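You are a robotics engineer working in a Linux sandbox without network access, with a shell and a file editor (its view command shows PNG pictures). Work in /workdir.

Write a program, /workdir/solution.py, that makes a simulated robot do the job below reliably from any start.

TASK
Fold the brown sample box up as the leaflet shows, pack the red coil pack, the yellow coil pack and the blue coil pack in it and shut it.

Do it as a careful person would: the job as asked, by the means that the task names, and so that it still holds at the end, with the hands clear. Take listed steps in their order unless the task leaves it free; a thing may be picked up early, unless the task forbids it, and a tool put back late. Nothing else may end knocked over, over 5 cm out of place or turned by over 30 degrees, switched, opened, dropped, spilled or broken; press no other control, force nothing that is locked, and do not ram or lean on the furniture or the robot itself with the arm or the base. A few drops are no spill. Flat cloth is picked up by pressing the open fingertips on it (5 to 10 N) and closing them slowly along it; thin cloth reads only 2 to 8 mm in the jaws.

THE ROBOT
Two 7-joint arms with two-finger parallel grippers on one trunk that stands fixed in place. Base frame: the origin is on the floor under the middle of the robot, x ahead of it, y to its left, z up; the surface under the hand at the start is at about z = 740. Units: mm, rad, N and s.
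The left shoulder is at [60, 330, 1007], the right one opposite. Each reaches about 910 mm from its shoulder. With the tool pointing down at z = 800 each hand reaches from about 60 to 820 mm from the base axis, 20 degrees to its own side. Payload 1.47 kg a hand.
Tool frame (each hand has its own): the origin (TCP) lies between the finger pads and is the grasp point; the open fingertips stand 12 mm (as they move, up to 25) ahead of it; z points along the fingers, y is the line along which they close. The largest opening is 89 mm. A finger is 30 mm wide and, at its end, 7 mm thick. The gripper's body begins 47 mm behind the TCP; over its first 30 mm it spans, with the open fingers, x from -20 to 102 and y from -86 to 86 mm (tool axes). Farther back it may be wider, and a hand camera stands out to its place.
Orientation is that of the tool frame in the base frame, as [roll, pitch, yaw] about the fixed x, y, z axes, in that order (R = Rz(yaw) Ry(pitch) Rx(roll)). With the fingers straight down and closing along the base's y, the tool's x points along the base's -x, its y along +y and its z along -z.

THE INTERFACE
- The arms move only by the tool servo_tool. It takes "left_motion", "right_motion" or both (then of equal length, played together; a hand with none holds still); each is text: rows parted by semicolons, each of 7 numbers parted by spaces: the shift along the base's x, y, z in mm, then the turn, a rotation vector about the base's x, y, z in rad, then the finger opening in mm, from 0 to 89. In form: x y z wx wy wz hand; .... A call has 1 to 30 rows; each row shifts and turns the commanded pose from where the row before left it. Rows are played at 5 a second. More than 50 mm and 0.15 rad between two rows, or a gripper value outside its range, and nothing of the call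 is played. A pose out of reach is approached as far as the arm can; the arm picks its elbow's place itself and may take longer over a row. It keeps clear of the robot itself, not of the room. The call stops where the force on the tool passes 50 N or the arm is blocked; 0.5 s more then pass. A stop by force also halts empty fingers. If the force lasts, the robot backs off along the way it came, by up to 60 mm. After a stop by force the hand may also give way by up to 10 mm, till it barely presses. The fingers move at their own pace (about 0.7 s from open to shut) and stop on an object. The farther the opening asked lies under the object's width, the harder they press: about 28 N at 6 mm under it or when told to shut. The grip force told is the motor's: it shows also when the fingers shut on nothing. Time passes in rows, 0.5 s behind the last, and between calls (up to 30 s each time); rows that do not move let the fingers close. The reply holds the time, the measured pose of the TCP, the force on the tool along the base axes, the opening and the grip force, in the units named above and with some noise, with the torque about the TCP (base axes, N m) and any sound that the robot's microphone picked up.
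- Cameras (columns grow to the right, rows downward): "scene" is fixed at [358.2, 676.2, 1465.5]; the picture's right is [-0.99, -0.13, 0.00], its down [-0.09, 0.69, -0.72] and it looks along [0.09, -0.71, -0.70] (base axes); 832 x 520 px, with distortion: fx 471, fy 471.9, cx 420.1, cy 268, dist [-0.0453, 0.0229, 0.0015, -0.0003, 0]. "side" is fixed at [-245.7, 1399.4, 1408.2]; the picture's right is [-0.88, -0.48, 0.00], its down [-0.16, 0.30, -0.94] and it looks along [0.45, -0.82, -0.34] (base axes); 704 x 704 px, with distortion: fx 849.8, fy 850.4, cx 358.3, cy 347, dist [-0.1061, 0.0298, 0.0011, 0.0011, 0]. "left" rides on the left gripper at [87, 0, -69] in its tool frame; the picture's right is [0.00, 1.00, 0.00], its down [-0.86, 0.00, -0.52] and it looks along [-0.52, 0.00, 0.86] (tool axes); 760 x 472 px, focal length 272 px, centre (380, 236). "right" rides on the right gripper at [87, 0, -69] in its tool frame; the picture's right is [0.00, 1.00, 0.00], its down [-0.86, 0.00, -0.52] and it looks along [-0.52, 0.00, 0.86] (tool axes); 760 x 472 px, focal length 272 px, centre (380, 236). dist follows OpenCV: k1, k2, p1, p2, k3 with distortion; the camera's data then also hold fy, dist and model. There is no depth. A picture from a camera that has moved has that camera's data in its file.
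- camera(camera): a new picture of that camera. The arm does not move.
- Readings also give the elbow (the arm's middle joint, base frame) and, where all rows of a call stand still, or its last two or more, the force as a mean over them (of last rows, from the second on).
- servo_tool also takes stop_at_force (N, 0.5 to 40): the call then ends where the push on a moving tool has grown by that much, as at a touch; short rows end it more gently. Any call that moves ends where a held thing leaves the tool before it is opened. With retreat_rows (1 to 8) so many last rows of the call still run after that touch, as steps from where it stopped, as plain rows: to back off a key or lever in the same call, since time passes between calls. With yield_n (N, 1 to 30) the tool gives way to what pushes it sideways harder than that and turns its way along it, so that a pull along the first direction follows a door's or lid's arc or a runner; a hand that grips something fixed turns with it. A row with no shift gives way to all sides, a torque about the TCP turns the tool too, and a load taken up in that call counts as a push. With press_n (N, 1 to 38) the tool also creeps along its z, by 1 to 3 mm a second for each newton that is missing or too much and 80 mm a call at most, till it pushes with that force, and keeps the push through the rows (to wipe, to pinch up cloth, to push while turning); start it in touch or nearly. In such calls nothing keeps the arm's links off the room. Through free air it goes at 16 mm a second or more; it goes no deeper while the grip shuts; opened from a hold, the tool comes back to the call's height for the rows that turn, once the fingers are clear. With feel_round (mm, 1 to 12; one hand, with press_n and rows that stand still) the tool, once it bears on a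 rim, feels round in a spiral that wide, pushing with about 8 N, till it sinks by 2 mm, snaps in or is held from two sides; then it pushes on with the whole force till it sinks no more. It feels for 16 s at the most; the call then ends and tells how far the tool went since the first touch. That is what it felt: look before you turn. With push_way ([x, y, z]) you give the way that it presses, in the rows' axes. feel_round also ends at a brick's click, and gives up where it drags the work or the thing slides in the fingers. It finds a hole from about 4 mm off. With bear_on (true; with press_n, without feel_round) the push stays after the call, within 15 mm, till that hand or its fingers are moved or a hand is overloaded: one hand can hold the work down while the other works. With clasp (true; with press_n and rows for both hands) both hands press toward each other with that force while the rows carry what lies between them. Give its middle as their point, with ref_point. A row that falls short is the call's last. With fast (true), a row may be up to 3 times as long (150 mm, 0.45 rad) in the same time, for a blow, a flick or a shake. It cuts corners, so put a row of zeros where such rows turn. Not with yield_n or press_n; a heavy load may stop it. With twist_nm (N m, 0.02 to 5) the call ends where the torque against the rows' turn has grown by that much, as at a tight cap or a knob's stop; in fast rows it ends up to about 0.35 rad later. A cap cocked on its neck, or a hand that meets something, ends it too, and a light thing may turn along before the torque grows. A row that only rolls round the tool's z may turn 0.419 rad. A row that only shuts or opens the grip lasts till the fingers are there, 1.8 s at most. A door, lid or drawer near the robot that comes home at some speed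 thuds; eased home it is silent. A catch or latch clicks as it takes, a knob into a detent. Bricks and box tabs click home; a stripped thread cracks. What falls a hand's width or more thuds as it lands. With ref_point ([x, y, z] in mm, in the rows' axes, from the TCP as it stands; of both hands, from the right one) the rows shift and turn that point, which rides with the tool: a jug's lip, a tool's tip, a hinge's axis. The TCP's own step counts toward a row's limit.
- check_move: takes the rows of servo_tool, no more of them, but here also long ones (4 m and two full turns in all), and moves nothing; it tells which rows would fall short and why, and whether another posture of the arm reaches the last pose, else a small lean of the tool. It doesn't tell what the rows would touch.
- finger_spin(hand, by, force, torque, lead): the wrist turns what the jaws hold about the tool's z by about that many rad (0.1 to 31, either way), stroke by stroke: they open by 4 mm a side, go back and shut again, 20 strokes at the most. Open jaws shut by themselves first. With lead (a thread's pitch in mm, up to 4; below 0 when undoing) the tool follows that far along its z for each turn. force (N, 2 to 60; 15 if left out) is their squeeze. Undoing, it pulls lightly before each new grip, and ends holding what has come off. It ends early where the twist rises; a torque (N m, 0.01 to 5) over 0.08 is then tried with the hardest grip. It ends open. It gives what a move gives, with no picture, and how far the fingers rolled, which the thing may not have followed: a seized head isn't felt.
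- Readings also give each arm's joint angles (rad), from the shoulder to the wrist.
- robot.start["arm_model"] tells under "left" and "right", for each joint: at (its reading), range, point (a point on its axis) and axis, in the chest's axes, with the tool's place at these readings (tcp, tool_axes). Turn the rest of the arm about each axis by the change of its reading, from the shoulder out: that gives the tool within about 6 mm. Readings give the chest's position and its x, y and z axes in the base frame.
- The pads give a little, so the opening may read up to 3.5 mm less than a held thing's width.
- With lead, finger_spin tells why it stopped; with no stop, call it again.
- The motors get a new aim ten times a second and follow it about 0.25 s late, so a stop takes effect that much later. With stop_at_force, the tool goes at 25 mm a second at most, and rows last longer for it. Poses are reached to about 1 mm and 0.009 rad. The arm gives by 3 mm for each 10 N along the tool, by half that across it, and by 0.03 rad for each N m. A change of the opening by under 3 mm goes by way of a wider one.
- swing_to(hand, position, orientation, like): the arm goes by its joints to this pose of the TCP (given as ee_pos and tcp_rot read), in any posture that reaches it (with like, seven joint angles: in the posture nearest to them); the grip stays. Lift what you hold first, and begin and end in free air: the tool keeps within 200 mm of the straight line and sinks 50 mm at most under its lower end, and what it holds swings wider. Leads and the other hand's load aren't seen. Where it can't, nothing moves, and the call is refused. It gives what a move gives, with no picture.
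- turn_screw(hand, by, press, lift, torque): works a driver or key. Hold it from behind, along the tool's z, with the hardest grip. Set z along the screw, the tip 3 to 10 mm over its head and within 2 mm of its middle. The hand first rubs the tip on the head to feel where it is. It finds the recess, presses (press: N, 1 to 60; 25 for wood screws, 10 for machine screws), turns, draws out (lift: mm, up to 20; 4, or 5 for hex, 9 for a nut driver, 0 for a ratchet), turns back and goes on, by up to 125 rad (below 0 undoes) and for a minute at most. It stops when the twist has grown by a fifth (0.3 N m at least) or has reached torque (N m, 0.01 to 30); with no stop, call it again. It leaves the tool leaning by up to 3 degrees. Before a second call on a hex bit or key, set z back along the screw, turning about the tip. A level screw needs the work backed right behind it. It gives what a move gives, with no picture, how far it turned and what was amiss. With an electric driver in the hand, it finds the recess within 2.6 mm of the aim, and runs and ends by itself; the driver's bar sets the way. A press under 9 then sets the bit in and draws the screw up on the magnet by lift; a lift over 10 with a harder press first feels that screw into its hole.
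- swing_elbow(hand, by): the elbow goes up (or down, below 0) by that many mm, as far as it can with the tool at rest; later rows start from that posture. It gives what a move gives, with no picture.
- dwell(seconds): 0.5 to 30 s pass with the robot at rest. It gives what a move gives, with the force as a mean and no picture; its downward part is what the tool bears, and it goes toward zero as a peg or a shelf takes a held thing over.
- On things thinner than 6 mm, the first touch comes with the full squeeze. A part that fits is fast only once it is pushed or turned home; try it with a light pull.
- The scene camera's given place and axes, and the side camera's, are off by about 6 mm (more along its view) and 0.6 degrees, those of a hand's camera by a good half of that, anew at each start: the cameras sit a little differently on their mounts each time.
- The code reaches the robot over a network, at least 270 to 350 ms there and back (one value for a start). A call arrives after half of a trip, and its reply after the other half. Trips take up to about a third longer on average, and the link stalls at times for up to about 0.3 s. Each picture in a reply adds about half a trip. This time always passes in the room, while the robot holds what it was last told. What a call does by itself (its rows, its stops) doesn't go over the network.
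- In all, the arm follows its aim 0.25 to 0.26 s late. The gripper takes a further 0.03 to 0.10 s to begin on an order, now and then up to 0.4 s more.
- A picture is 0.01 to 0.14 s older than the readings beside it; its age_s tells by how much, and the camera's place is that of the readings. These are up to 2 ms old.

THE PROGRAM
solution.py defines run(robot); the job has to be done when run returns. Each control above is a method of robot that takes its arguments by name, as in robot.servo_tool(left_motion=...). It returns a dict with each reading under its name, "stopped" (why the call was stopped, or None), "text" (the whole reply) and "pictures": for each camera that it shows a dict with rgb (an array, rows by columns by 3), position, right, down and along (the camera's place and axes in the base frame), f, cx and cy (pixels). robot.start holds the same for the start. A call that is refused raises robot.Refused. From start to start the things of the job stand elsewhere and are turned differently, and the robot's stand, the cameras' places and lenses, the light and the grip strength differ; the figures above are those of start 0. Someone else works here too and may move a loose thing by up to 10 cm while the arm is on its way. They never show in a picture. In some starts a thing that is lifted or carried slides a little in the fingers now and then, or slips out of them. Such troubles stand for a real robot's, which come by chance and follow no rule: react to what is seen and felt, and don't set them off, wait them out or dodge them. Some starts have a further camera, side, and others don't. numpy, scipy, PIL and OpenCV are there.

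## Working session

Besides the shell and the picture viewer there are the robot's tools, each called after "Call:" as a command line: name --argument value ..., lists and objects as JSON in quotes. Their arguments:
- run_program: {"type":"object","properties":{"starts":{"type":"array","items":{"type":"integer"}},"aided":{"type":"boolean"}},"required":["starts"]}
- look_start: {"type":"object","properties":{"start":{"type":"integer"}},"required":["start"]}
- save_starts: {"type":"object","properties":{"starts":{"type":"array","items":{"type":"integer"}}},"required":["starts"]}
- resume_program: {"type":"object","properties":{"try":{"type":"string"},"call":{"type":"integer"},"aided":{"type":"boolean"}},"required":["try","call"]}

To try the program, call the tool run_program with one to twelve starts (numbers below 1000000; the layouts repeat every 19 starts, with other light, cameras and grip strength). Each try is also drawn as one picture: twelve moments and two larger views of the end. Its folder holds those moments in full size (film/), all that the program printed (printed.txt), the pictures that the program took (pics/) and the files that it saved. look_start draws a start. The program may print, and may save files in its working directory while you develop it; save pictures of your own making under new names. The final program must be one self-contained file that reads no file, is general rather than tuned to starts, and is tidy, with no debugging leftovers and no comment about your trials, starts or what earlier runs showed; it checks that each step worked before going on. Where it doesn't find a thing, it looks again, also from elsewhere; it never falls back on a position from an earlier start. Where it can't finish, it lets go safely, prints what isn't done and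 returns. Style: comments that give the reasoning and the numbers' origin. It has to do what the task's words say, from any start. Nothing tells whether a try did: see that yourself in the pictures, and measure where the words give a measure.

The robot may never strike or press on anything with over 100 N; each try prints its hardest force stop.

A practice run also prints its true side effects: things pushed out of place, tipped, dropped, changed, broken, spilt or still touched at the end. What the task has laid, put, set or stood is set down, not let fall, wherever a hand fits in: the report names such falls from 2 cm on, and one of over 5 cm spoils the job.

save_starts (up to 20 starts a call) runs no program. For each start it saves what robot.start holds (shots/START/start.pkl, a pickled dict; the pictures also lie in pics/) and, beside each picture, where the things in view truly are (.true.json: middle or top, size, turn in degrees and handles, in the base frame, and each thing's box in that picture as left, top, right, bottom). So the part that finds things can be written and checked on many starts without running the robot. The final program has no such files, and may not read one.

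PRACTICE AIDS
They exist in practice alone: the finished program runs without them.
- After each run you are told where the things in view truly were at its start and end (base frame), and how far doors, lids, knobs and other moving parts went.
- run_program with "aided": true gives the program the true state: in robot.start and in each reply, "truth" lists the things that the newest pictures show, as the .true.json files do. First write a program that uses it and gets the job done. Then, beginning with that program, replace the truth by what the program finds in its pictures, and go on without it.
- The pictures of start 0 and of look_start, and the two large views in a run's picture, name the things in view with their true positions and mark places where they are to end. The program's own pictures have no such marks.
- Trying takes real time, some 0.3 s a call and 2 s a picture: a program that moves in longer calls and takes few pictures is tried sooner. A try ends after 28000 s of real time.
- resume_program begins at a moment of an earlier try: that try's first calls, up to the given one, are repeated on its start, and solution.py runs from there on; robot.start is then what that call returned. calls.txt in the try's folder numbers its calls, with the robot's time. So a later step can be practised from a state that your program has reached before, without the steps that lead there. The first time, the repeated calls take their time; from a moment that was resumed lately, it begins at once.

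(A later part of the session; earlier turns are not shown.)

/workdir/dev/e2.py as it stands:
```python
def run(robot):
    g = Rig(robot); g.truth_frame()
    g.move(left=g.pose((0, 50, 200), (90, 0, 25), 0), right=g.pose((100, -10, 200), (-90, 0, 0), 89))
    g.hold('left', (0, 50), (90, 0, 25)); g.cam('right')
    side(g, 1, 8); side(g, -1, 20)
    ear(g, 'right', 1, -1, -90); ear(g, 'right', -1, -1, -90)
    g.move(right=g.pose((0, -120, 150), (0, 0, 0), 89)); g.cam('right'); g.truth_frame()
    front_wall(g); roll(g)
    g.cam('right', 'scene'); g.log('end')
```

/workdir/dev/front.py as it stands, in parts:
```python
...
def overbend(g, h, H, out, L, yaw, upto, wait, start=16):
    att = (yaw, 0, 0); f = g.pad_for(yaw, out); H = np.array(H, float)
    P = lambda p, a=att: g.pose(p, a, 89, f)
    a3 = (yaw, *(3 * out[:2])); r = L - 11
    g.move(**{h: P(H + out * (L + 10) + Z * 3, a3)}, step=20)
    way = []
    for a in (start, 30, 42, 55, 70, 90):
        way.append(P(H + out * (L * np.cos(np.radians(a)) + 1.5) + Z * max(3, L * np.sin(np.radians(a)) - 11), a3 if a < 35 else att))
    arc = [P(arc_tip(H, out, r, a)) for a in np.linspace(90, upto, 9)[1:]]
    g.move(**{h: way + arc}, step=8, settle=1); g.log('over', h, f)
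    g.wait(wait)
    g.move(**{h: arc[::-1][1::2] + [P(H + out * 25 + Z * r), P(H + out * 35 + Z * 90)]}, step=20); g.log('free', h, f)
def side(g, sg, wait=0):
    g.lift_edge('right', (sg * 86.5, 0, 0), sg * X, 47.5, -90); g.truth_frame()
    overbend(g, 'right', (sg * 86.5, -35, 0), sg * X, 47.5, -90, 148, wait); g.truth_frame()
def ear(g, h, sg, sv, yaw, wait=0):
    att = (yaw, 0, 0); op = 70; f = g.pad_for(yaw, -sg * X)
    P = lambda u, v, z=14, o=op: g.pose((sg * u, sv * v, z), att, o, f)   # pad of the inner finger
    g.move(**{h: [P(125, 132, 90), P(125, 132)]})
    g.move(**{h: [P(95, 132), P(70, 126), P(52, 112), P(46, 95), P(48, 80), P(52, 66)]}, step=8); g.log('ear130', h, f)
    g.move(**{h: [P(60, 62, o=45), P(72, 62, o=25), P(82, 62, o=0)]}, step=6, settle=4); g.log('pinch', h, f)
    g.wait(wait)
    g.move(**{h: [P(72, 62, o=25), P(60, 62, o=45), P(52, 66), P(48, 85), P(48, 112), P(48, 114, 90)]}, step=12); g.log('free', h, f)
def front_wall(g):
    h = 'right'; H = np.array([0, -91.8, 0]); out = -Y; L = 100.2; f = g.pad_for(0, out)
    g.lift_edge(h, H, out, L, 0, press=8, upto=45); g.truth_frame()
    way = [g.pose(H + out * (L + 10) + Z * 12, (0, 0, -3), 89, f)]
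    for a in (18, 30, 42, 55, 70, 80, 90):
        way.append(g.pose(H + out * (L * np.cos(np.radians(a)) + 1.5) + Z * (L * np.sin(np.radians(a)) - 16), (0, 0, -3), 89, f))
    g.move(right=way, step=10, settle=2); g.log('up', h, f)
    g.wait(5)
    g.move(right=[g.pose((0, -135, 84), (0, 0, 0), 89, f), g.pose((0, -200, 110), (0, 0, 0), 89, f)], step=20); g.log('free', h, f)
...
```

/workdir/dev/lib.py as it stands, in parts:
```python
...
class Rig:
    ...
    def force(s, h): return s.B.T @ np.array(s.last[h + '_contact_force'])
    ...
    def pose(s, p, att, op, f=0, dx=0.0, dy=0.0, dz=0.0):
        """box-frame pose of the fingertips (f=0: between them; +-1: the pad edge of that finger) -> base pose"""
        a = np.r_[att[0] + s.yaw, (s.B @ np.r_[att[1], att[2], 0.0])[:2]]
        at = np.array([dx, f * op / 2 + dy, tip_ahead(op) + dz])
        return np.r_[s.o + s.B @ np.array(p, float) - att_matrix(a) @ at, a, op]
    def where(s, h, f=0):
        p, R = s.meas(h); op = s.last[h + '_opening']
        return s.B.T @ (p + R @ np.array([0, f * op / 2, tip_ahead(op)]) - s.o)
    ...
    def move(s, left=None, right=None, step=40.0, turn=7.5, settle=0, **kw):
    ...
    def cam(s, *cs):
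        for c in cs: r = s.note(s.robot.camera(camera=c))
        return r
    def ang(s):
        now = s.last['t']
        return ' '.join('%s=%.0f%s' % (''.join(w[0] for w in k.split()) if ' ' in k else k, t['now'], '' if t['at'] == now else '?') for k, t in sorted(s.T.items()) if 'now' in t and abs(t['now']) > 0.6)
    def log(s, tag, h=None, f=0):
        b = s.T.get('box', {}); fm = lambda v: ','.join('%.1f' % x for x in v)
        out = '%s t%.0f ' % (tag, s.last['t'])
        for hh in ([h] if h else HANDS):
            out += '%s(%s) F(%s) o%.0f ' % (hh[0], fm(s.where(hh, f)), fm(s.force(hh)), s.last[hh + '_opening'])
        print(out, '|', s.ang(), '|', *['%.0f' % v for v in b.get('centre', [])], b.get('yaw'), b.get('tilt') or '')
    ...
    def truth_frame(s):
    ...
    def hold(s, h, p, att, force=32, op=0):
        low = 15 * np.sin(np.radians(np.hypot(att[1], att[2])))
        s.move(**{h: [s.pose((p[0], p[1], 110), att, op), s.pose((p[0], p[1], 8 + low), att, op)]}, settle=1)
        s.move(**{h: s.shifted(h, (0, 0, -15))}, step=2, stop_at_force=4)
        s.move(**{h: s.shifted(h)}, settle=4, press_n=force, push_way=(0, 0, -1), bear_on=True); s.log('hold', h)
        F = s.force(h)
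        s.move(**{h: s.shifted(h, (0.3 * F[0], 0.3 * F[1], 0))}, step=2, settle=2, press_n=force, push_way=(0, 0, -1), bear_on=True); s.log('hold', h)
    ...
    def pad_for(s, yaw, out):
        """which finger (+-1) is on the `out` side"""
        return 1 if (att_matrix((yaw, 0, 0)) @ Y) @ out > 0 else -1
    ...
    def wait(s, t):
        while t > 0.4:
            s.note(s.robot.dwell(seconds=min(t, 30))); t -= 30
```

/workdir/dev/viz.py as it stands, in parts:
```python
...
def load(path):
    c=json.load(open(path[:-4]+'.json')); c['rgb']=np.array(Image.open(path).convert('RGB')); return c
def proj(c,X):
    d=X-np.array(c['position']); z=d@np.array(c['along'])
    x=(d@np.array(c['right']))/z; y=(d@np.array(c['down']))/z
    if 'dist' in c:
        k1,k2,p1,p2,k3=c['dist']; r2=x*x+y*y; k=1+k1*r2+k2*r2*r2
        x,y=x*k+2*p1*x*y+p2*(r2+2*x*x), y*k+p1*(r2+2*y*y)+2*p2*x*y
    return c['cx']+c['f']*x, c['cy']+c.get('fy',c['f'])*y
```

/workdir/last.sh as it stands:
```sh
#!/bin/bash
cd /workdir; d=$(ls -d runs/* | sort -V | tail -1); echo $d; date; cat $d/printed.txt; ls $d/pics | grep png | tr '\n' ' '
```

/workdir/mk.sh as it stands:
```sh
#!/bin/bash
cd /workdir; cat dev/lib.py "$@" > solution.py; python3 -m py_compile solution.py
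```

View /workdir/runs/014_start0/pics/092_scene.png

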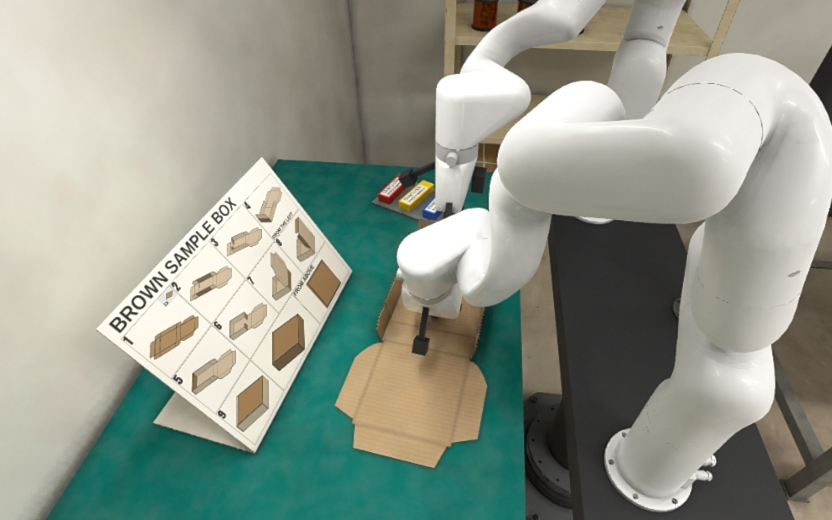

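```bash
cd /workdir && python3 - <<'E'
s=open('dev/front.py').read()
s=s.replace("47.5, -90, 148, wait)","47.5, -90, 155, wait)")
s=s.replace("g.move(**{h: way + arc}, step=8, settle=1); g.log('over', h, f)\n    g.wait(wait)","g.move(**{h: way + arc}, step=8, settle=1)\n    g.wait(wait); g.log('over', h, f)")
s=s.replace("""    g.move(**{h: [P(60, 62, o=45), P(72, 62, o=25), P(82, 62, o=0)]}, step=6, settle=4); g.log('pinch', h, f)
    g.wait(wait)
    g.move(**{h: [P(72, 62, o=25), P(60, 62, o=45), P(52, 66), P(48, 85), P(48, 112), P(48, 114, 90)]}, step=12); g.log('free', h, f)""",
"""    g.move(**{h: [P(60, 62, o=45), P(66, 62, o=35), P(72, 62, o=25), P(76, 62, o=16), P(76, 62, o=16), P(76, 62, o=16), P(76, 62, o=16), P(72, 62, o=25), P(60, 62, o=45), P(52, 66), P(48, 85), P(48, 112), P(48, 114, 90)]}, step=12); g.log('free', h, f)""")
s=s.replace("press=8, upto=45","press=10, upto=45")
open('dev/front.py','w').write(s)
s=open('dev/e2.py').read().replace("side(g, -1, 20)","side(g, -1, 8)")
open('dev/e2.py','w').write(s)
E
./mk.sh dev/front.py dev/e2.py
```

```text
(no output)
```

Call:
run_program --starts '[0]' --aided true

```text
start 0: the program ran to its end; ended at 191 s after 66 calls; force stops 0; side effects: sample box is still touched; picture: runs/016_start0/film.png
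truly, at the start (base frame, mm): brown sample box middle [401.0, 12.0, 741.0], turned -7.0 degrees; red coil pack middle [563.0, -335.0, 757.0], turned 69.0 degrees; brown sample box inside top [401.0, 13.0, 743.0], turned -7.0 degrees; yellow coil pack middle [503.0, -308.0, 757.0], turned 64.0 degrees; blue coil pack middle [442.0, -282.0, 757.0], turned 68.0 degrees; sample board middle [503.0, -308.0, 743.0], turned 67.0 degrees; brown sample box back wall middle [415.0, 126.0, 741.0], turned to -0.0 degrees (shut 90.0, open 0.0); brown sample box left side middle [291.0, 25.0, 741.0], turned to 0.0 degrees (shut 90.0, open 0.0); brown sample box right side middle [511.0, -2.0, 741.0], turned to 0.0 degrees (shut 90.0, open 0.0); brown sample box left back ear middle [305.0, 140.0, 741.0], turned to 0.0 degrees (shut 90.0, open 0.0); brown sample box front wall middle [386.0, -103.0, 741.0], turned to -0.0 degrees (shut 90.0, open 0.0); brown sample box right back ear middle [525.0, 112.0, 741.0], turned to 0.0 degrees (shut 90.0, open 0.0); brown sample box wall top middle [383.0, -131.0, 741.0], turned to -0.0 degrees (shut 90.0, open 0.0); brown sample box left front ear middle [277.0, -91.0, 741.0], turned to -0.0 degrees (shut 90.0, open 0.0); brown sample box right front ear middle [496.0, -119.0, 741.0], turned to -0.0 degrees (shut 90.0, open 0.0); brown sample box inner wall middle [380.0, -157.0, 741.0], turned to 0.0 degrees (shut 90.0, open 0.0)
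truly, at the end (base frame, mm): brown sample box middle [406.0, 11.0, 741.0], turned -7.0 degrees; red coil pack middle [563.0, -335.0, 757.0], turned 69.0 degrees; brown sample box inside top [406.0, 13.0, 743.0], turned -7.0 degrees; yellow coil pack middle [503.0, -308.0, 757.0], turned 64.0 degrees; blue coil pack middle [442.0, -282.0, 757.0], turned 68.0 degrees; brown sample box back wall middle [420.0, 126.0, 742.0], turned to 0.4 degrees (shut 90.0, open 0.0); brown sample box inner wall middle [392.0, -108.0, 810.0], turned to 1.5 degrees (shut 90.0, open 0.0); brown sample box wall top middle [391.0, -109.0, 783.0], turned to 40.0 degrees (shut 90.0, open 0.0); brown sample box right back ear middle [508.0, 115.0, 765.0], turned to -0.2 degrees (shut 90.0, open 0.0); brown sample box left side middle [318.0, 21.0, 766.0], turned to 86.0 degrees (shut 90.0, open 0.0); brown sample box left back ear middle [327.0, 136.0, 765.0], turned to -10.3 degrees (shut 90.0, open 0.0); brown sample box right side middle [495.0, 0.0, 765.0], turned to 83.5 degrees (shut 90.0, open 0.0); brown sample box front wall middle [393.0, -95.0, 761.0], turned to 52.0 degrees (shut 90.0, open 0.0); brown sample box right front ear middle [455.0, -86.0, 769.0], turned to 86.5 degrees (shut 90.0, open 0.0); brown sample box left front ear middle [337.0, -71.0, 768.0], turned to 86.8 degrees (shut 90.0, open 0.0); brown sample box lid middle [433.0, 236.0, 742.0], turned to -0.4 degrees (shut 90.0, open 0.0)
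truly, parts that move: brown sample box back wall turns from 90 (shut) to 0 (open) degrees: -0 at the start, -0 to 0.4 on the way, 0.4 at the end; brown sample box left side turns from 90 (shut) to 0 (open) degrees: 0 at the start, 0 to 144.9 on the way, 86 at the end; brown sample box right side turns from 90 (shut) to 0 (open) degrees: 0 at the start, 0 to 140.9 on the way, 83.5 at the end; brown sample box left back ear turns from 90 (shut) to 0 (open) degrees: 0 at the start, -24.5 to 0.2 on the way, -10.3 at the end; brown sample box front wall turns from 90 (shut) to 0 (open) degrees: -0 at the start, -0 to 91.7 on the way, 52 at the end; brown sample box right back ear turns from 90 (shut) to 0 (open) degrees: 0 at the start, -13.3 to 0.1 on the way, -0.2 at the end; brown sample box wall top turns from 90 (shut) to 0 (open) degrees: -0 at the start, -0 to 76.8 on the way, 40 at the end; brown sample box left front ear turns from 90 (shut) to 0 (open) degrees: -0 at the start, -24.5 to 136.6 on the way, 86.8 at the end
 t129 r(1.1,-137.3,70.8) F(-0.2,-0.1,0.5) o89  | fw=2 iw=-2 lbe=-10 lfe=87 ls=84 rfe=86 rs=81 wt=2 | 406 11 741 -7.0 
 let go t131 r(0.7,-206.3,78.3) F(-0.1,-0.4,-0.4) o89  | fw=2 iw=-2 lbe=-10 lfe=87 ls=84 rfe=86 rs=81 wt=2 | 406 11 741 -7.0 
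SLIPPED
 edge t136 r(0.6,-192.4,0.2) F(-0.5,-5.1,3.0) o89  | fw=2 iw=-2 lbe=-10 lfe=87 ls=84 rfe=86 rs=81 wt=2 | 406 11 741 -7.0 
 first t138 r(0.5,-191.3,9.3) F(1.1,-8.5,1.2) o89  | fw=4 iw=1 lbe=-10 lfe=87 ls=84 rfe=86 rs=81 wt=6 | 406 11 741 -7.0 
 lifted t144 r(0.7,-152.4,71.0) F(-0.1,-3.8,1.7) o89  | fw=34 iw=13 lbe=-10 lfe=87 ls=84 rfe=86 rs=81 wt=23 | 406 11 741 -7.0 
 let go t146 r(1.0,-204.5,70.2) F(-0.5,-0.1,0.1) o89  | fw=11 lbe=-10 lfe=87 ls=84 rfe=86 rs=81 wt=7 | 406 11 741 -7.0 
up t152 r(-0.1,-93.2,84.9) F(0.9,-1.2,1.5) o89  | fw=81 iw=6 lbe=-10 lfe=88 ls=84 rfe=88 rs=81 wt=15 | 406 11 741 -7.0 
free t161 r(-1.2,-199.4,110.4) F(0.5,-0.3,-0.3) o89  | fw=45 iw=1 lbe=-10 lfe=87 ls=84 rfe=86 rs=81 wt=8 | 406 11 741 -7.0 
upright t166 r(0.8,-103.6,87.0) F(0.8,-1.0,-0.6) o60  | fw=85 iw=4 lbe=-10 lfe=89 ls=84 rfe=89 rs=81 wt=12 | 406 11 741 -7.0 
roll t168 r(0.3,-84.7,86.9) F(0.3,-1.7,0.5) o60  | fw=91 iw=8 lbe=-10 lfe=93 ls=84 rfe=92 rs=81 wt=18 | 406 11 741 -7.0 
roll t169 r(0.5,-72.5,81.3) F(0.9,-1.8,2.1) o60  | fw=92 iw=12 lbe=-10 lfe=104 ls=83 rfe=99 rs=81 wt=25 | 406 11 741 -7.0 
roll t171 r(0.4,-61.4,71.1) F(-0.0,-0.7,3.6) o60  | fw=92 iw=13 lbe=-10 lfe=104 ls=83 rfe=99 rs=81 wt=41 | 406 11 741 -7.0 
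roll t172 r(0.3,-53.5,60.4) F(-0.7,0.7,5.4) o62  | fw=92 iw=15 lbe=-10 lfe=103 ls=83 rfe=99 rs=81 wt=50 | 406 11 741 -7.0 
roll t174 r(0.6,-50.3,47.9) F(-0.3,1.6,5.0) o54  | fw=91 iw=14 lbe=-10 lfe=99 ls=84 rfe=99 rs=84 wt=62 | 406 11 741 -7.0 
roll t177 r(0.8,-57.2,34.9) F(0.6,0.1,6.6) o40  | fw=91 iw=12 lbe=-10 lfe=98 ls=87 rfe=98 rs=87 wt=77 | 406 11 741 -7.0 
roll t178 r(1.6,-68.0,29.3) F(0.6,-6.6,11.3) o32  | fw=91 iw=4 lbe=-10 lfe=97 ls=87 rfe=97 rs=87 wt=68 | 406 11 741 -7.0 
roll t180 r(1.6,-68.0,29.3) F(-0.4,-2.1,13.3) o32  | fw=91 iw=4 lbe=-10 lfe=94 ls=87 rfe=94 rs=87 wt=68 | 406 11 741 -7.0 
pinch t181 r(1.8,-68.6,28.4) F(-1.0,-0.3,13.6) o32  | fw=89 iw=4 lbe=-10 lfe=92 ls=87 rfe=93 rs=87 wt=74 | 406 11 741 -7.0 
free t190 r(-0.6,-67.0,110.9) F(-0.1,-0.7,-0.3) o41  | fw=52 iw=2 lbe=-10 lfe=87 ls=86 rfe=86 rs=84 wt=40 | 406 11 741 -7.0 
end t190 l(0.5,50.3,8.5) F(-1.2,1.8,34.0) o0 r(-0.6,-87.3,111.0) F(-0.1,-0.7,-0.3) o41  | fw=52 iw=2 lbe=-10 lfe=87 ls=86 rfe=86 rs=84 wt=40 | 406 11 741 -7.0
```

```bash
cd /workdir && ./last.sh | cut -c1-200 | grep -v -e edge -e first -e 'let go'
```

```text
runs/016_start0
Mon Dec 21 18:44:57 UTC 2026
hold t16 l(0.7,50.6,8.6) F(-12.3,3.8,32.3) o0  |  | 401 11 741 -7.0 
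hold t17 l(0.7,50.5,8.6) F(-6.6,2.3,32.5) o0  |  | 401 11 741 -7.0 
 lifted t30 r(100.2,-3.4,35.5) F(0.8,-0.0,-0.2) o89  | rs=13 | 400 11 741 -8.0 
over t48 r(59.6,-34.4,24.4) F(3.2,-1.7,8.1) o89  | rbe=-13 rfe=-13 rs=141 | 401 11 741 -8.0 
free t51 r(122.8,-35.0,90.6) F(0.3,-0.5,-0.3) o89  | rs=83 | 401 11 741 -8.0 
 lifted t63 r(-105.2,0.4,36.2) F(0.2,-0.1,0.6) o89  | ls=13 rs=83 | 405 10 741 -7.0 
over t81 r(-55.0,-34.4,23.6) F(-3.0,-1.5,8.4) o89  | lbe=-24 lfe=-24 ls=145 rs=83 | 406 10 741 -7.0 
free t84 r(-121.7,-34.0,91.2) F(-1.0,0.4,0.0) o89  | lbe=-10 lfe=-10 ls=86 rs=83 | 406 10 741 -7.0 
ear130 t92 r(52.5,-64.9,15.4) F(-0.4,-0.6,-1.0) o70  | lbe=-10 lfe=-10 ls=86 rfe=139 rs=83 | 406 10 741 -7.0 
free t98 r(47.6,-112.9,91.5) F(-0.0,0.2,0.4) o70  | lbe=-10 lfe=-10 ls=86 rfe=86 rs=81 | 406 10 741 -7.0 
ear130 t106 r(-51.4,-66.9,15.4) F(0.2,-0.3,0.0) o70  | lbe=-10 lfe=136 ls=86 rfe=86 rs=81 | 406 10 741 -7.0 
free t111 r(-46.7,-114.5,91.1) F(0.3,0.1,0.7) o70  | lbe=-10 lfe=87 ls=84 rfe=86 rs=81 | 406 10 741 -7.0 
 lifted t129 r(1.1,-137.3,70.8) F(-0.2,-0.1,0.5) o89  | fw=2 iw=-2 lbe=-10 lfe=87 ls=84 rfe=86 rs=81 wt=2 | 406 11 741 -7.0 
SLIPPED
 lifted t144 r(0.7,-152.4,71.0) F(-0.1,-3.8,1.7) o89  | fw=34 iw=13 lbe=-10 lfe=87 ls=84 rfe=86 rs=81 wt=23 | 406 11 741 -7.0 
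up t152 r(-0.1,-93.2,84.9) F(0.9,-1.2,1.5) o89  | fw=81 iw=6 lbe=-10 lfe=88 ls=84 rfe=88 rs=81 wt=15 | 406 11 741 -7.0 
free t161 r(-1.2,-199.4,110.4) F(0.5,-0.3,-0.3) o89  | fw=45 iw=1 lbe=-10 lfe=87 ls=84 rfe=86 rs=81 wt=8 | 406 11 741 -7.0 
upright t166 r(0.8,-103.6,87.0) F(0.8,-1.0,-0.6) o60  | fw=85 iw=4 lbe=-10 lfe=89 ls=84 rfe=89 rs=81 wt=12 | 406 11 741 -7.0 
roll t168 r(0.3,-84.7,86.9) F(0.3,-1.7,0.5) o60  | fw=91 iw=8 lbe=-10 lfe=93 ls=84 rfe=92 rs=81 wt=18 | 406 11 741 -7.0 
roll t169 r(0.5,-72.5,81.3) F(0.9,-1.8,2.1) o60  | fw=92 iw=12 lbe=-10 lfe=104 ls=83 rfe=99 rs=81 wt=25 | 406 11 741 -7.0 
roll t171 r(0.4,-61.4,71.1) F(-0.0,-0.7,3.6) o60  | fw=92 iw=13 lbe=-10 lfe=104 ls=83 rfe=99 rs=81 wt=41 | 406 11 741 -7.0 
roll t172 r(0.3,-53.5,60.4) F(-0.7,0.7,5.4) o62  | fw=92 iw=15 lbe=-10 lfe=103 ls=83 rfe=99 rs=81 wt=50 | 406 11 741 -7.0 
roll t174 r(0.6,-50.3,47.9) F(-0.3,1.6,5.0) o54  | fw=91 iw=14 lbe=-10 lfe=99 ls=84 rfe=99 rs=84 wt=62 | 406 11 741 -7.0 
roll t177 r(0.8,-57.2,34.9) F(0.6,0.1,6.6) o40  | fw=91 iw=12 lbe=-10 lfe=98 ls=87 rfe=98 rs=87 wt=77 | 406 11 741 -7.0 
roll t178 r(1.6,-68.0,29.3) F(0.6,-6.6,11.3) o32  | fw=91 iw=4 lbe=-10 lfe=97 ls=87 rfe=97 rs=87 wt=68 | 406 11 741 -7.0 
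roll t180 r(1.6,-68.0,29.3) F(-0.4,-2.1,13.3) o32  | fw=91 iw=4 lbe=-10 lfe=94 ls=87 rfe=94 rs=87 wt=68 | 406 11 741 -7.0 
pinch t181 r(1.8,-68.6,28.4) F(-1.0,-0.3,13.6) o32  | fw=89 iw=4 lbe=-10 lfe=92 ls=87 rfe=93 rs=87 wt=74 | 406 11 741 -7.0 
free t190 r(-0.6,-67.0,110.9) F(-0.1,-0.7,-0.3) o41  | fw=52 iw=2 lbe=-10 lfe=87 ls=86 rfe=86 rs=84 wt=40 | 406 11 741 -7.0 
end t190 l(0.5,50.3,8.5) F(-1.2,1.8,34.0) o0 r(-0.6,-87.3,111.0) F(-0.1,-0.7,-0.3) o41  | fw=52 iw=2 lbe=-10 lfe=87 ls=86 rfe=86 rs=84 wt=40 | 406 11 741 -7.0 
000_left.png 000_right.png 000_scene.png 000_side.png 009_right.png 050_right.png 079_right.png 088_right.png 089_scene.png 
```

```bash
cd /workdir && ls runs/016_start0/film && tail -14 runs/016_start0/calls.txt
```

```text
00_0s.png
01_14s.png
02_32s.png
03_49s.png
04_64s.png
05_81s.png
06_106s.png
07_119s.png
08_137s.png
09_153s.png
10_189s.png
11_191s.png
53 167.7 s servo_tool
54 169.2 s servo_tool
55 170.6 s servo_tool
56 172.2 s servo_tool
57 172.6 s camera
58 174.5 s servo_tool
59 176.8 s servo_tool
60 178.2 s servo_tool
61 179.5 s servo_tool
62 181.4 s servo_tool
63 188.7 s servo_tool
64 190.2 s servo_tool
65 190.6 s camera
66 191.1 s camera
```

View /workdir/runs/016_start0/pics/079_right.png

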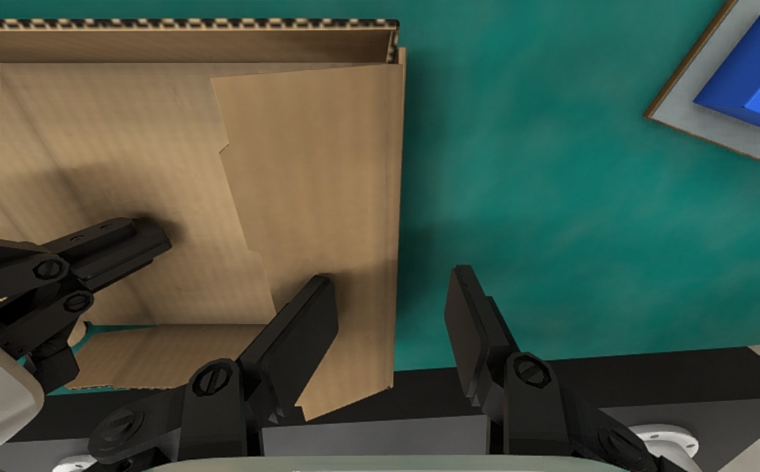

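```bash
cd /workdir && cat > dev/e3.py <<'E'
def run(robot):
    g = Rig(robot); g.cam('right', 'left', 'scene', 'side'); g.wait(0.5); g.truth_frame(); g.log('start', 'right', g.pad_for(0, Y))
    for k in ('front wall', 'wall top', 'inner wall'): print(g.T[k])
    print(g.o, g.yaw, g.last['right_torque'])
E
./mk.sh dev/front.py dev/e3.py
```

```text
(no output)
```

Call:
resume_program --try "016_start0" --call 59 --aided true

```text
start 0: the program ran to its end; ended at 174 s after 5 calls; force stops 1, the hardest at 50 N; side effects: sample box is still touched; picture: runs/017_start0/film.png
truly, at the start (base frame, mm): brown sample box middle [401.0, 12.0, 741.0], turned -7.0 degrees; red coil pack middle [563.0, -335.0, 757.0], turned 69.0 degrees; brown sample box inside top [401.0, 13.0, 743.0], turned -7.0 degrees; yellow coil pack middle [503.0, -308.0, 757.0], turned 64.0 degrees; blue coil pack middle [442.0, -282.0, 757.0], turned 68.0 degrees; sample board middle [503.0, -308.0, 743.0], turned 67.0 degrees; brown sample box back wall middle [415.0, 126.0, 741.0], turned to -0.0 degrees (shut 90.0, open 0.0); brown sample box left side middle [291.0, 25.0, 741.0], turned to 0.0 degrees (shut 90.0, open 0.0); brown sample box right side middle [511.0, -2.0, 741.0], turned to 0.0 degrees (shut 90.0, open 0.0); brown sample box left back ear middle [305.0, 140.0, 741.0], turned to 0.0 degrees (shut 90.0, open 0.0); brown sample box front wall middle [386.0, -103.0, 741.0], turned to -0.0 degrees (shut 90.0, open 0.0); brown sample box right back ear middle [525.0, 112.0, 741.0], turned to 0.0 degrees (shut 90.0, open 0.0); brown sample box wall top middle [383.0, -131.0, 741.0], turned to -0.0 degrees (shut 90.0, open 0.0); brown sample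 box left front ear middle [277.0, -91.0, 741.0], turned to -0.0 degrees (shut 90.0, open 0.0); brown sample box right front ear middle [496.0, -119.0, 741.0], turned to -0.0 degrees (shut 90.0, open 0.0); brown sample box inner wall middle [380.0, -157.0, 741.0], turned to 0.0 degrees (shut 90.0, open 0.0)
truly, at the end (base frame, mm): brown sample box middle [413.0, 21.0, 741.0], turned -6.0 degrees; red coil pack middle [563.0, -335.0, 757.0], turned 69.0 degrees; brown sample box inside top [413.0, 23.0, 743.0], turned -6.0 degrees; yellow coil pack middle [503.0, -308.0, 757.0], turned 64.0 degrees; blue coil pack middle [442.0, -282.0, 757.0], turned 68.0 degrees; brown sample box back wall middle [424.0, 136.0, 741.0], turned to 0.0 degrees (shut 90.0, open 0.0); brown sample box left front ear middle [346.0, -64.0, 767.0], turned to 84.5 degrees (shut 90.0, open 0.0); brown sample box left side middle [325.0, 30.0, 766.0], turned to 86.2 degrees (shut 90.0, open 0.0); brown sample box front wall middle [402.0, -94.0, 742.0], turned to 1.4 degrees (shut 90.0, open 0.0); brown sample box left back ear middle [329.0, 144.0, 765.0], turned to -16.0 degrees (shut 90.0, open 0.0); brown sample box right side middle [523.0, 10.0, 747.0], turned to 12.9 degrees (shut 90.0, open 0.0); brown sample box right back ear middle [534.0, 125.0, 747.0], turned to 0.1 degrees (shut 90.0, open 0.0); brown sample box wall top middle [399.0, -121.0, 743.0], turned to 3.5 degrees (shut 90.0, open 0.0); brown sample box right front ear middle [511.0, -106.0, 747.0], turned to 0.0 degrees (shut 90.0, open 0.0); brown sample box inner wall middle [397.0, -148.0, 745.0], turned to -1.0 degrees (shut 90.0, open 0.0); brown sample box lid middle [435.0, 246.0, 741.0], turned to -0.0 degrees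 (shut 90.0, open 0.0)
truly, parts that move: brown sample box back wall turns from 90 (shut) to 0 (open) degrees: -0 at the start, -0 to 0.4 on the way, 0 at the end; brown sample box left side turns from 90 (shut) to 0 (open) degrees: 0 at the start, 0 to 148.2 on the way, 86.2 at the end; brown sample box right side turns from 90 (shut) to 0 (open) degrees: 0 at the start, 0 to 15.5 on the way, 12.9 at the end; brown sample box left back ear turns from 90 (shut) to 0 (open) degrees: 0 at the start, -34.4 to 0.1 on the way, -16 at the end; brown sample box front wall turns from 90 (shut) to 0 (open) degrees: -0 at the start, -0.1 to 2.1 on the way, 1.4 at the end; brown sample box right back ear turns from 90 (shut) to 0 (open) degrees: 0 at the start, 0 to 0.1 on the way, 0.1 at the end; brown sample box wall top turns from 90 (shut) to 0 (open) degrees: -0 at the start, -0 to 3.5 on the way, 3.5 at the end; brown sample box left front ear turns from 90 (shut) to 0 (open) degrees: -0 at the start, -34.5 to 133.4 on the way, 84.5 at the end
start t174 r(11.1,-2.2,27.5) F(0.1,0.0,0.6) o38  | fw=1 iw=-1 lbe=-16 lfe=84 ls=86 rs=13 wt=4 | 413 21 741 -6.0 
{'name': 'brown sample box front wall', 'centre': [402.0, -94.0, 742.0], 'moves': 'turns', 'axis': [-1.0, 0.1, 0.0], 'pivot': [404.0, -70.0, 741.0], 'now': 1.4, 'shut_open': [90.0, 0.0], 'at': 173.9}
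{'name': 'brown sample box wall top', 'centre': [399.0, -121.0, 743.0], 'moves': 'turns', 'axis': [-1.0, 0.1, 0.0], 'pivot': [400.0, -118.0, 743.0], 'now': 3.5, 'shut_open': [90.0, 0.0], 'at': 173.9}
{'name': 'brown sample box inner wall', 'centre': [397.0, -148.0, 745.0], 'handles': [[395.0, -163.0, 746.0]], 'moves': 'turns', 'axis': [-1.0, 0.1, 0.0], 'pivot': [399.0, -124.0, 743.0], 'now': -1.0, 'shut_open': [90.0, 0.0], 'at': 173.9}
[413.04181608  21.67293784 740.        ] -5.646512088487911 [0.02, -0.01, -0.02]
```

```bash
cd /workdir && ./last.sh | cut -c1-500; python3 -c "
from PIL import Image
import glob
fs=sorted(glob.glob(sorted(glob.glob('runs/*'))[-1]+'/pics/*.png'))
r=[f for f in fs if 'right' in f][-1]; l=[f for f in fs if 'left' in f][-1]
im=Image.new('RGB',(1520,472)); im.paste(Image.open(r),(0,0)); im.paste(Image.open(l),(760,0)); im.save('pics/a.png')"
```

```text
runs/017_start0
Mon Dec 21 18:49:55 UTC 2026
start t174 r(11.1,-2.2,27.5) F(0.1,0.0,0.6) o38  | fw=1 iw=-1 lbe=-16 lfe=84 ls=86 rs=13 wt=4 | 413 21 741 -6.0 
{'name': 'brown sample box front wall', 'centre': [402.0, -94.0, 742.0], 'moves': 'turns', 'axis': [-1.0, 0.1, 0.0], 'pivot': [404.0, -70.0, 741.0], 'now': 1.4, 'shut_open': [90.0, 0.0], 'at': 173.9}
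{'name': 'brown sample box wall top', 'centre': [399.0, -121.0, 743.0], 'moves': 'turns', 'axis': [-1.0, 0.1, 0.0], 'pivot': [400.0, -118.0, 743.0], 'now': 3.5, 'shut_open': [90.0, 0.0], 'at': 173.9}
{'name': 'brown sample box inner wall', 'centre': [397.0, -148.0, 745.0], 'handles': [[395.0, -163.0, 746.0]], 'moves': 'turns', 'axis': [-1.0, 0.1, 0.0], 'pivot': [399.0, -124.0, 743.0], 'now': -1.0, 'shut_open': [90.0, 0.0], 'at': 173.9}
[413.04181608  21.67293784 740.        ] -5.646512088487911 [0.02, -0.01, -0.02]
084_right.png 085_left.png 086_scene.png 087_side.png 
```

View /workdir/pics/a.png

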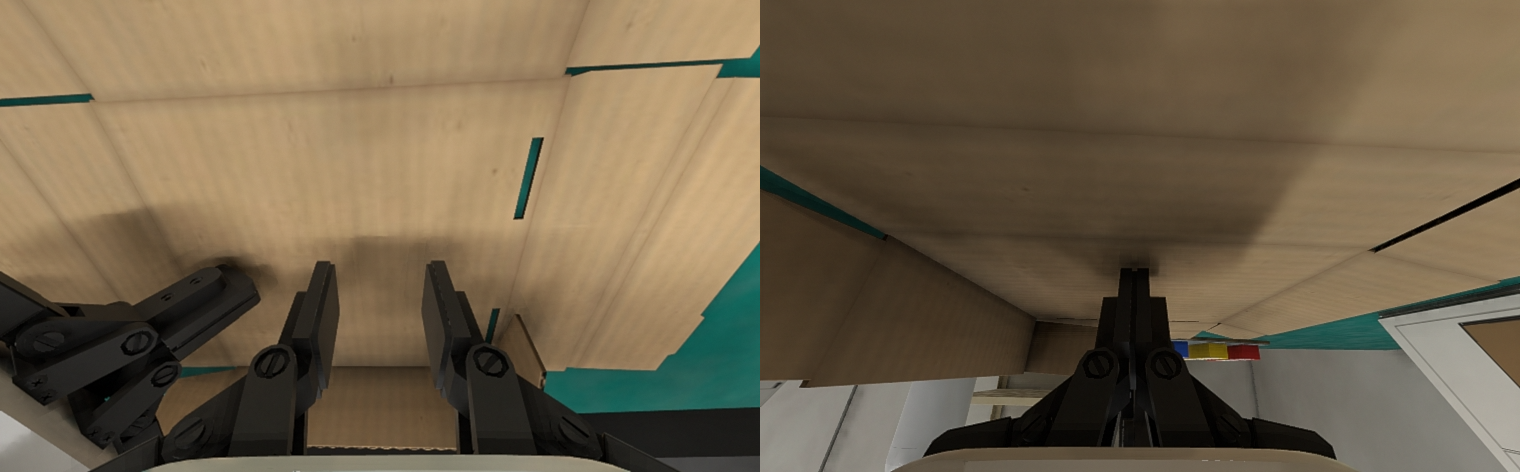

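```bash
cd /workdir; cat dev/viz.py; cat runs/016_start0/pics/079_right.json | head -c 900; ls runs/016_start0/pics; python3 - <<'E'
import sys; sys.path.insert(0,'dev')
from viz import *
import numpy as np, json
from scipy.spatial.transform import Rotation as Ro
c=json.load(open('runs/016_start0/pics/079_right.json'))
print(c.keys())
E
```

```text
import numpy as np, json, cv2, glob, sys, os
from PIL import Image
def load(path):
    c=json.load(open(path[:-4]+'.json')); c['rgb']=np.array(Image.open(path).convert('RGB')); return c
def proj(c,X):
    d=X-np.array(c['position']); z=d@np.array(c['along'])
    x=(d@np.array(c['right']))/z; y=(d@np.array(c['down']))/z
    if 'dist' in c:
        k1,k2,p1,p2,k3=c['dist']; r2=x*x+y*y; k=1+k1*r2+k2*r2*r2
        x,y=x*k+2*p1*x*y+p2*(r2+2*x*x), y*k+p1*(r2+2*y*y)+2*p2*x*y
    return c['cx']+c['f']*x, c['cy']+c.get('fy',c['f'])*y
{"position": [483.2, -83.9, 889.8], "right": [-0.1184, -0.993, -0.0069], "down": [-0.8508, 0.0979, 0.5164], "along": [-0.512, 0.067, -0.8563], "f": 272.3, "cx": 380.0, "cy": 236.0, "age_s": 0.106}000_left.json
000_left.png
000_right.json
000_right.png
000_scene.json
000_scene.png
000_side.json
000_side.png
009_right.json
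009_right.png
050_right.json
050_right.png
079_right.json
079_right.png
088_right.json
088_right.png
089_scene.json
089_scene.png
dict_keys(['position', 'right', 'down', 'along', 'f', 'cx', 'cy', 'age_s'])
```

```bash
cd /workdir && python3 - <<'E'
import sys; sys.path.insert(0,'dev')
from viz import *
c=load('runs/016_start0/pics/079_right.png')
im=cv2.resize(c['rgb'],None,fx=2,fy=2,interpolation=cv2.INTER_CUBIC)
yaw=np.radians(-6.8); B=np.array([[np.cos(yaw),-np.sin(yaw),0],[np.sin(yaw),np.cos(yaw),0],[0,0,1]]); o=np.array([406,11.6,740])
def W(p): return o+np.array(p,float)@B.T
def line(ps,col):
    x,y=proj(c,W(ps)); cv2.polylines(im,[np.int32(np.c_[x,y]*2)],False,col,1,cv2.LINE_AA)
for (fw,wt,iw),col in (((92,50,15),(255,0,0)),((92,50,30),(0,0,255))):
    d=lambda a: np.array([0,-np.cos(np.radians(a)),np.sin(np.radians(a))])
    c1=np.array([0,-91.8,1.5])+48.2*d(fw); c2=c1+7*d(fw+wt); e=d(fw+wt+iw); X=np.array([1,0,0]); n=d(fw+wt+iw-90)*1.5
    line([c2+n+83*X,c2+n+45*e+80.5*X,c2+n+45*e+63*X,c2+n+48*e+63*X,c2+n+48*e+30*X,c2+n+45*e+30*X,c2+n+45*e-80.5*X,c2+n-83*X,c2+n+83*X],col)
line([[16,-53.5,60.4],[-16,-53.5,60.4],[-16,-48,60.4],[16,-48,60.4],[16,-53.5,60.4]],(255,255,0))
Image.fromarray(im[:,200:1100]).save('pics/a.png')
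E
```

```text
(no output)
```

View /workdir/pics/a.png

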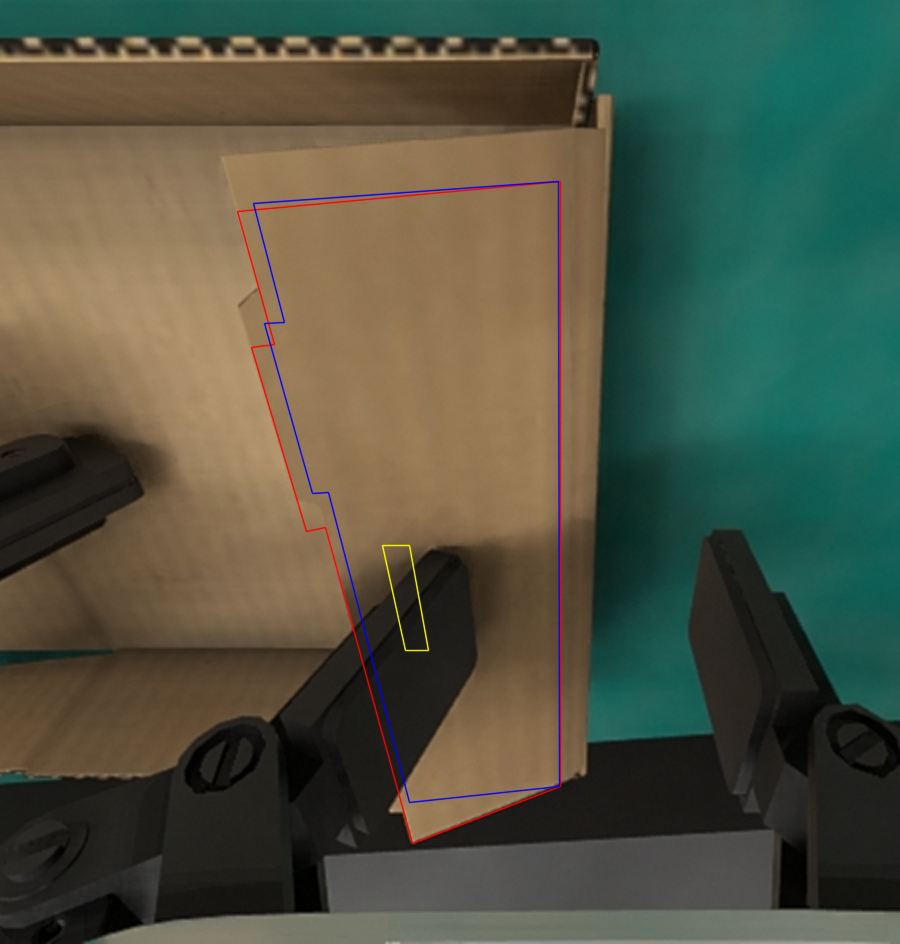

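```bash
cd /workdir
cat > dev/e4.py <<'E'
def wall_state(g):
    fw, wt, iw = (g.T[k]['now'] for k in ('front wall', 'wall top', 'inner wall'))
    d = lambda a: np.array([0, -np.cos(np.radians(a)), np.sin(np.radians(a))])
    c2 = np.array([0, -91.8, 1.5]) + 48.2 * d(fw) + 7 * d(fw + wt)
    return c2, d(fw + wt + iw), d(fw + wt + iw - 90)
def rlog(g, tag, f):
    c2, e, n = wall_state(g); p = g.where('right', f) - c2; F = g.force('right')
    print(tag, 't%.0f' % g.last['t'], 'r %.1f gap %.1f F %.1f %.1f o%.0f' % (p @ e, p @ n - 1.5, F[1], F[2], g.last['right_opening']), g.ang())
def on_wall(th, r):
    """th: turn of the inner wall from upright"""
    d = lambda a: np.array([0, np.sin(np.radians(a)), np.cos(np.radians(a))])
    wt = min(max(th - 13, th * 0.6), 92)
    return np.array([0, -90.5, 49.7]) + 7 * d(wt) + r * d(th) + 1.5 * d(th - 90)
def roll2(g):
    h = 'right'; fo = g.pad_for(0, -Y); fi = -fo
    P = lambda p, o, l=0, f=fo: g.pose(p, (0, 0, l), o, f)
    g.move(right=[P((0, -190, 120), 50), P((0, -190, 55), 50)])
    g.move(right=[P((0, -160, 60), 50), P((0, -125, 80), 50), P(on_wall(0, 34), 50)], step=10, settle=1); rlog(g, 'A0', fo)
    for th in (25, 50, 70, 85, 100, 110):
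        g.move(right=P(on_wall(th, 34), 50), step=5, settle=2); rlog(g, 'A%d' % th, fo)
    g.cam('right'); g.wait(4); rlog(g, 'held', fo)
    g.move(right=[P(on_wall(th, 34), 50) for th in (80, 50, 20, -10)] + [P((0, -140, 90), 50), P((0, -150, 130), 50)], step=15, settle=1); rlog(g, 'free', fo)
    g.move(right=[P((0, -160, 130), 89, -30, fi), P((0, -145, 80), 89, -30, fi)], settle=1); rlog(g, 'B', fi)
    for th, l, o in ((0, -35, 89), (25, -40, 89), (50, -45, 89), (70, -35, 89), (90, -20, 89), (105, -10, 80), (120, -5, 65), (135, 0, 50), (150, 0, 35), (165, 0, 22)):
        g.move(right=P(on_wall(th, 34), o, l, fi), step=5, turn=4, settle=2); rlog(g, 'B%d' % th, fi)
        if th == 90: g.cam('right')
    r = g.move(right=P((0, -88, 18), 0, 0, fi), step=5, settle=4); rlog(g, 'pinch', fi)
    g.move(right=P((0, -68, 18), 40, 0, fi), step=10, settle=3); g.move(right=P((0, -68, 110), 40, 0, fi)); rlog(g, 'free', fi)
def run(robot):
    g = Rig(robot); g.truth_frame()
    g.move(left=g.pose((0, 50, 200), (90, 0, 25), 0), right=g.pose((100, -10, 200), (-90, 0, 0), 89))
    g.hold('left', (0, 60), (90, 0, 28)); g.cam('right')
    side(g, 1, 8); side(g, -1, 8)
    ear(g, 'right', 1, -1, -90); ear(g, 'right', -1, -1, -90)
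    g.move(right=g.pose((0, -120, 150), (0, 0, 0), 89)); g.cam('right'); g.truth_frame()
    front_wall(g); roll2(g)
    g.cam('right', 'scene'); g.log('end')
E
sed -i 's/47.5, -90, 155, wait)/47.5, -90, 160, wait)/' dev/front.py
./mk.sh dev/front.py dev/e4.py
```

```text
(no output)
```

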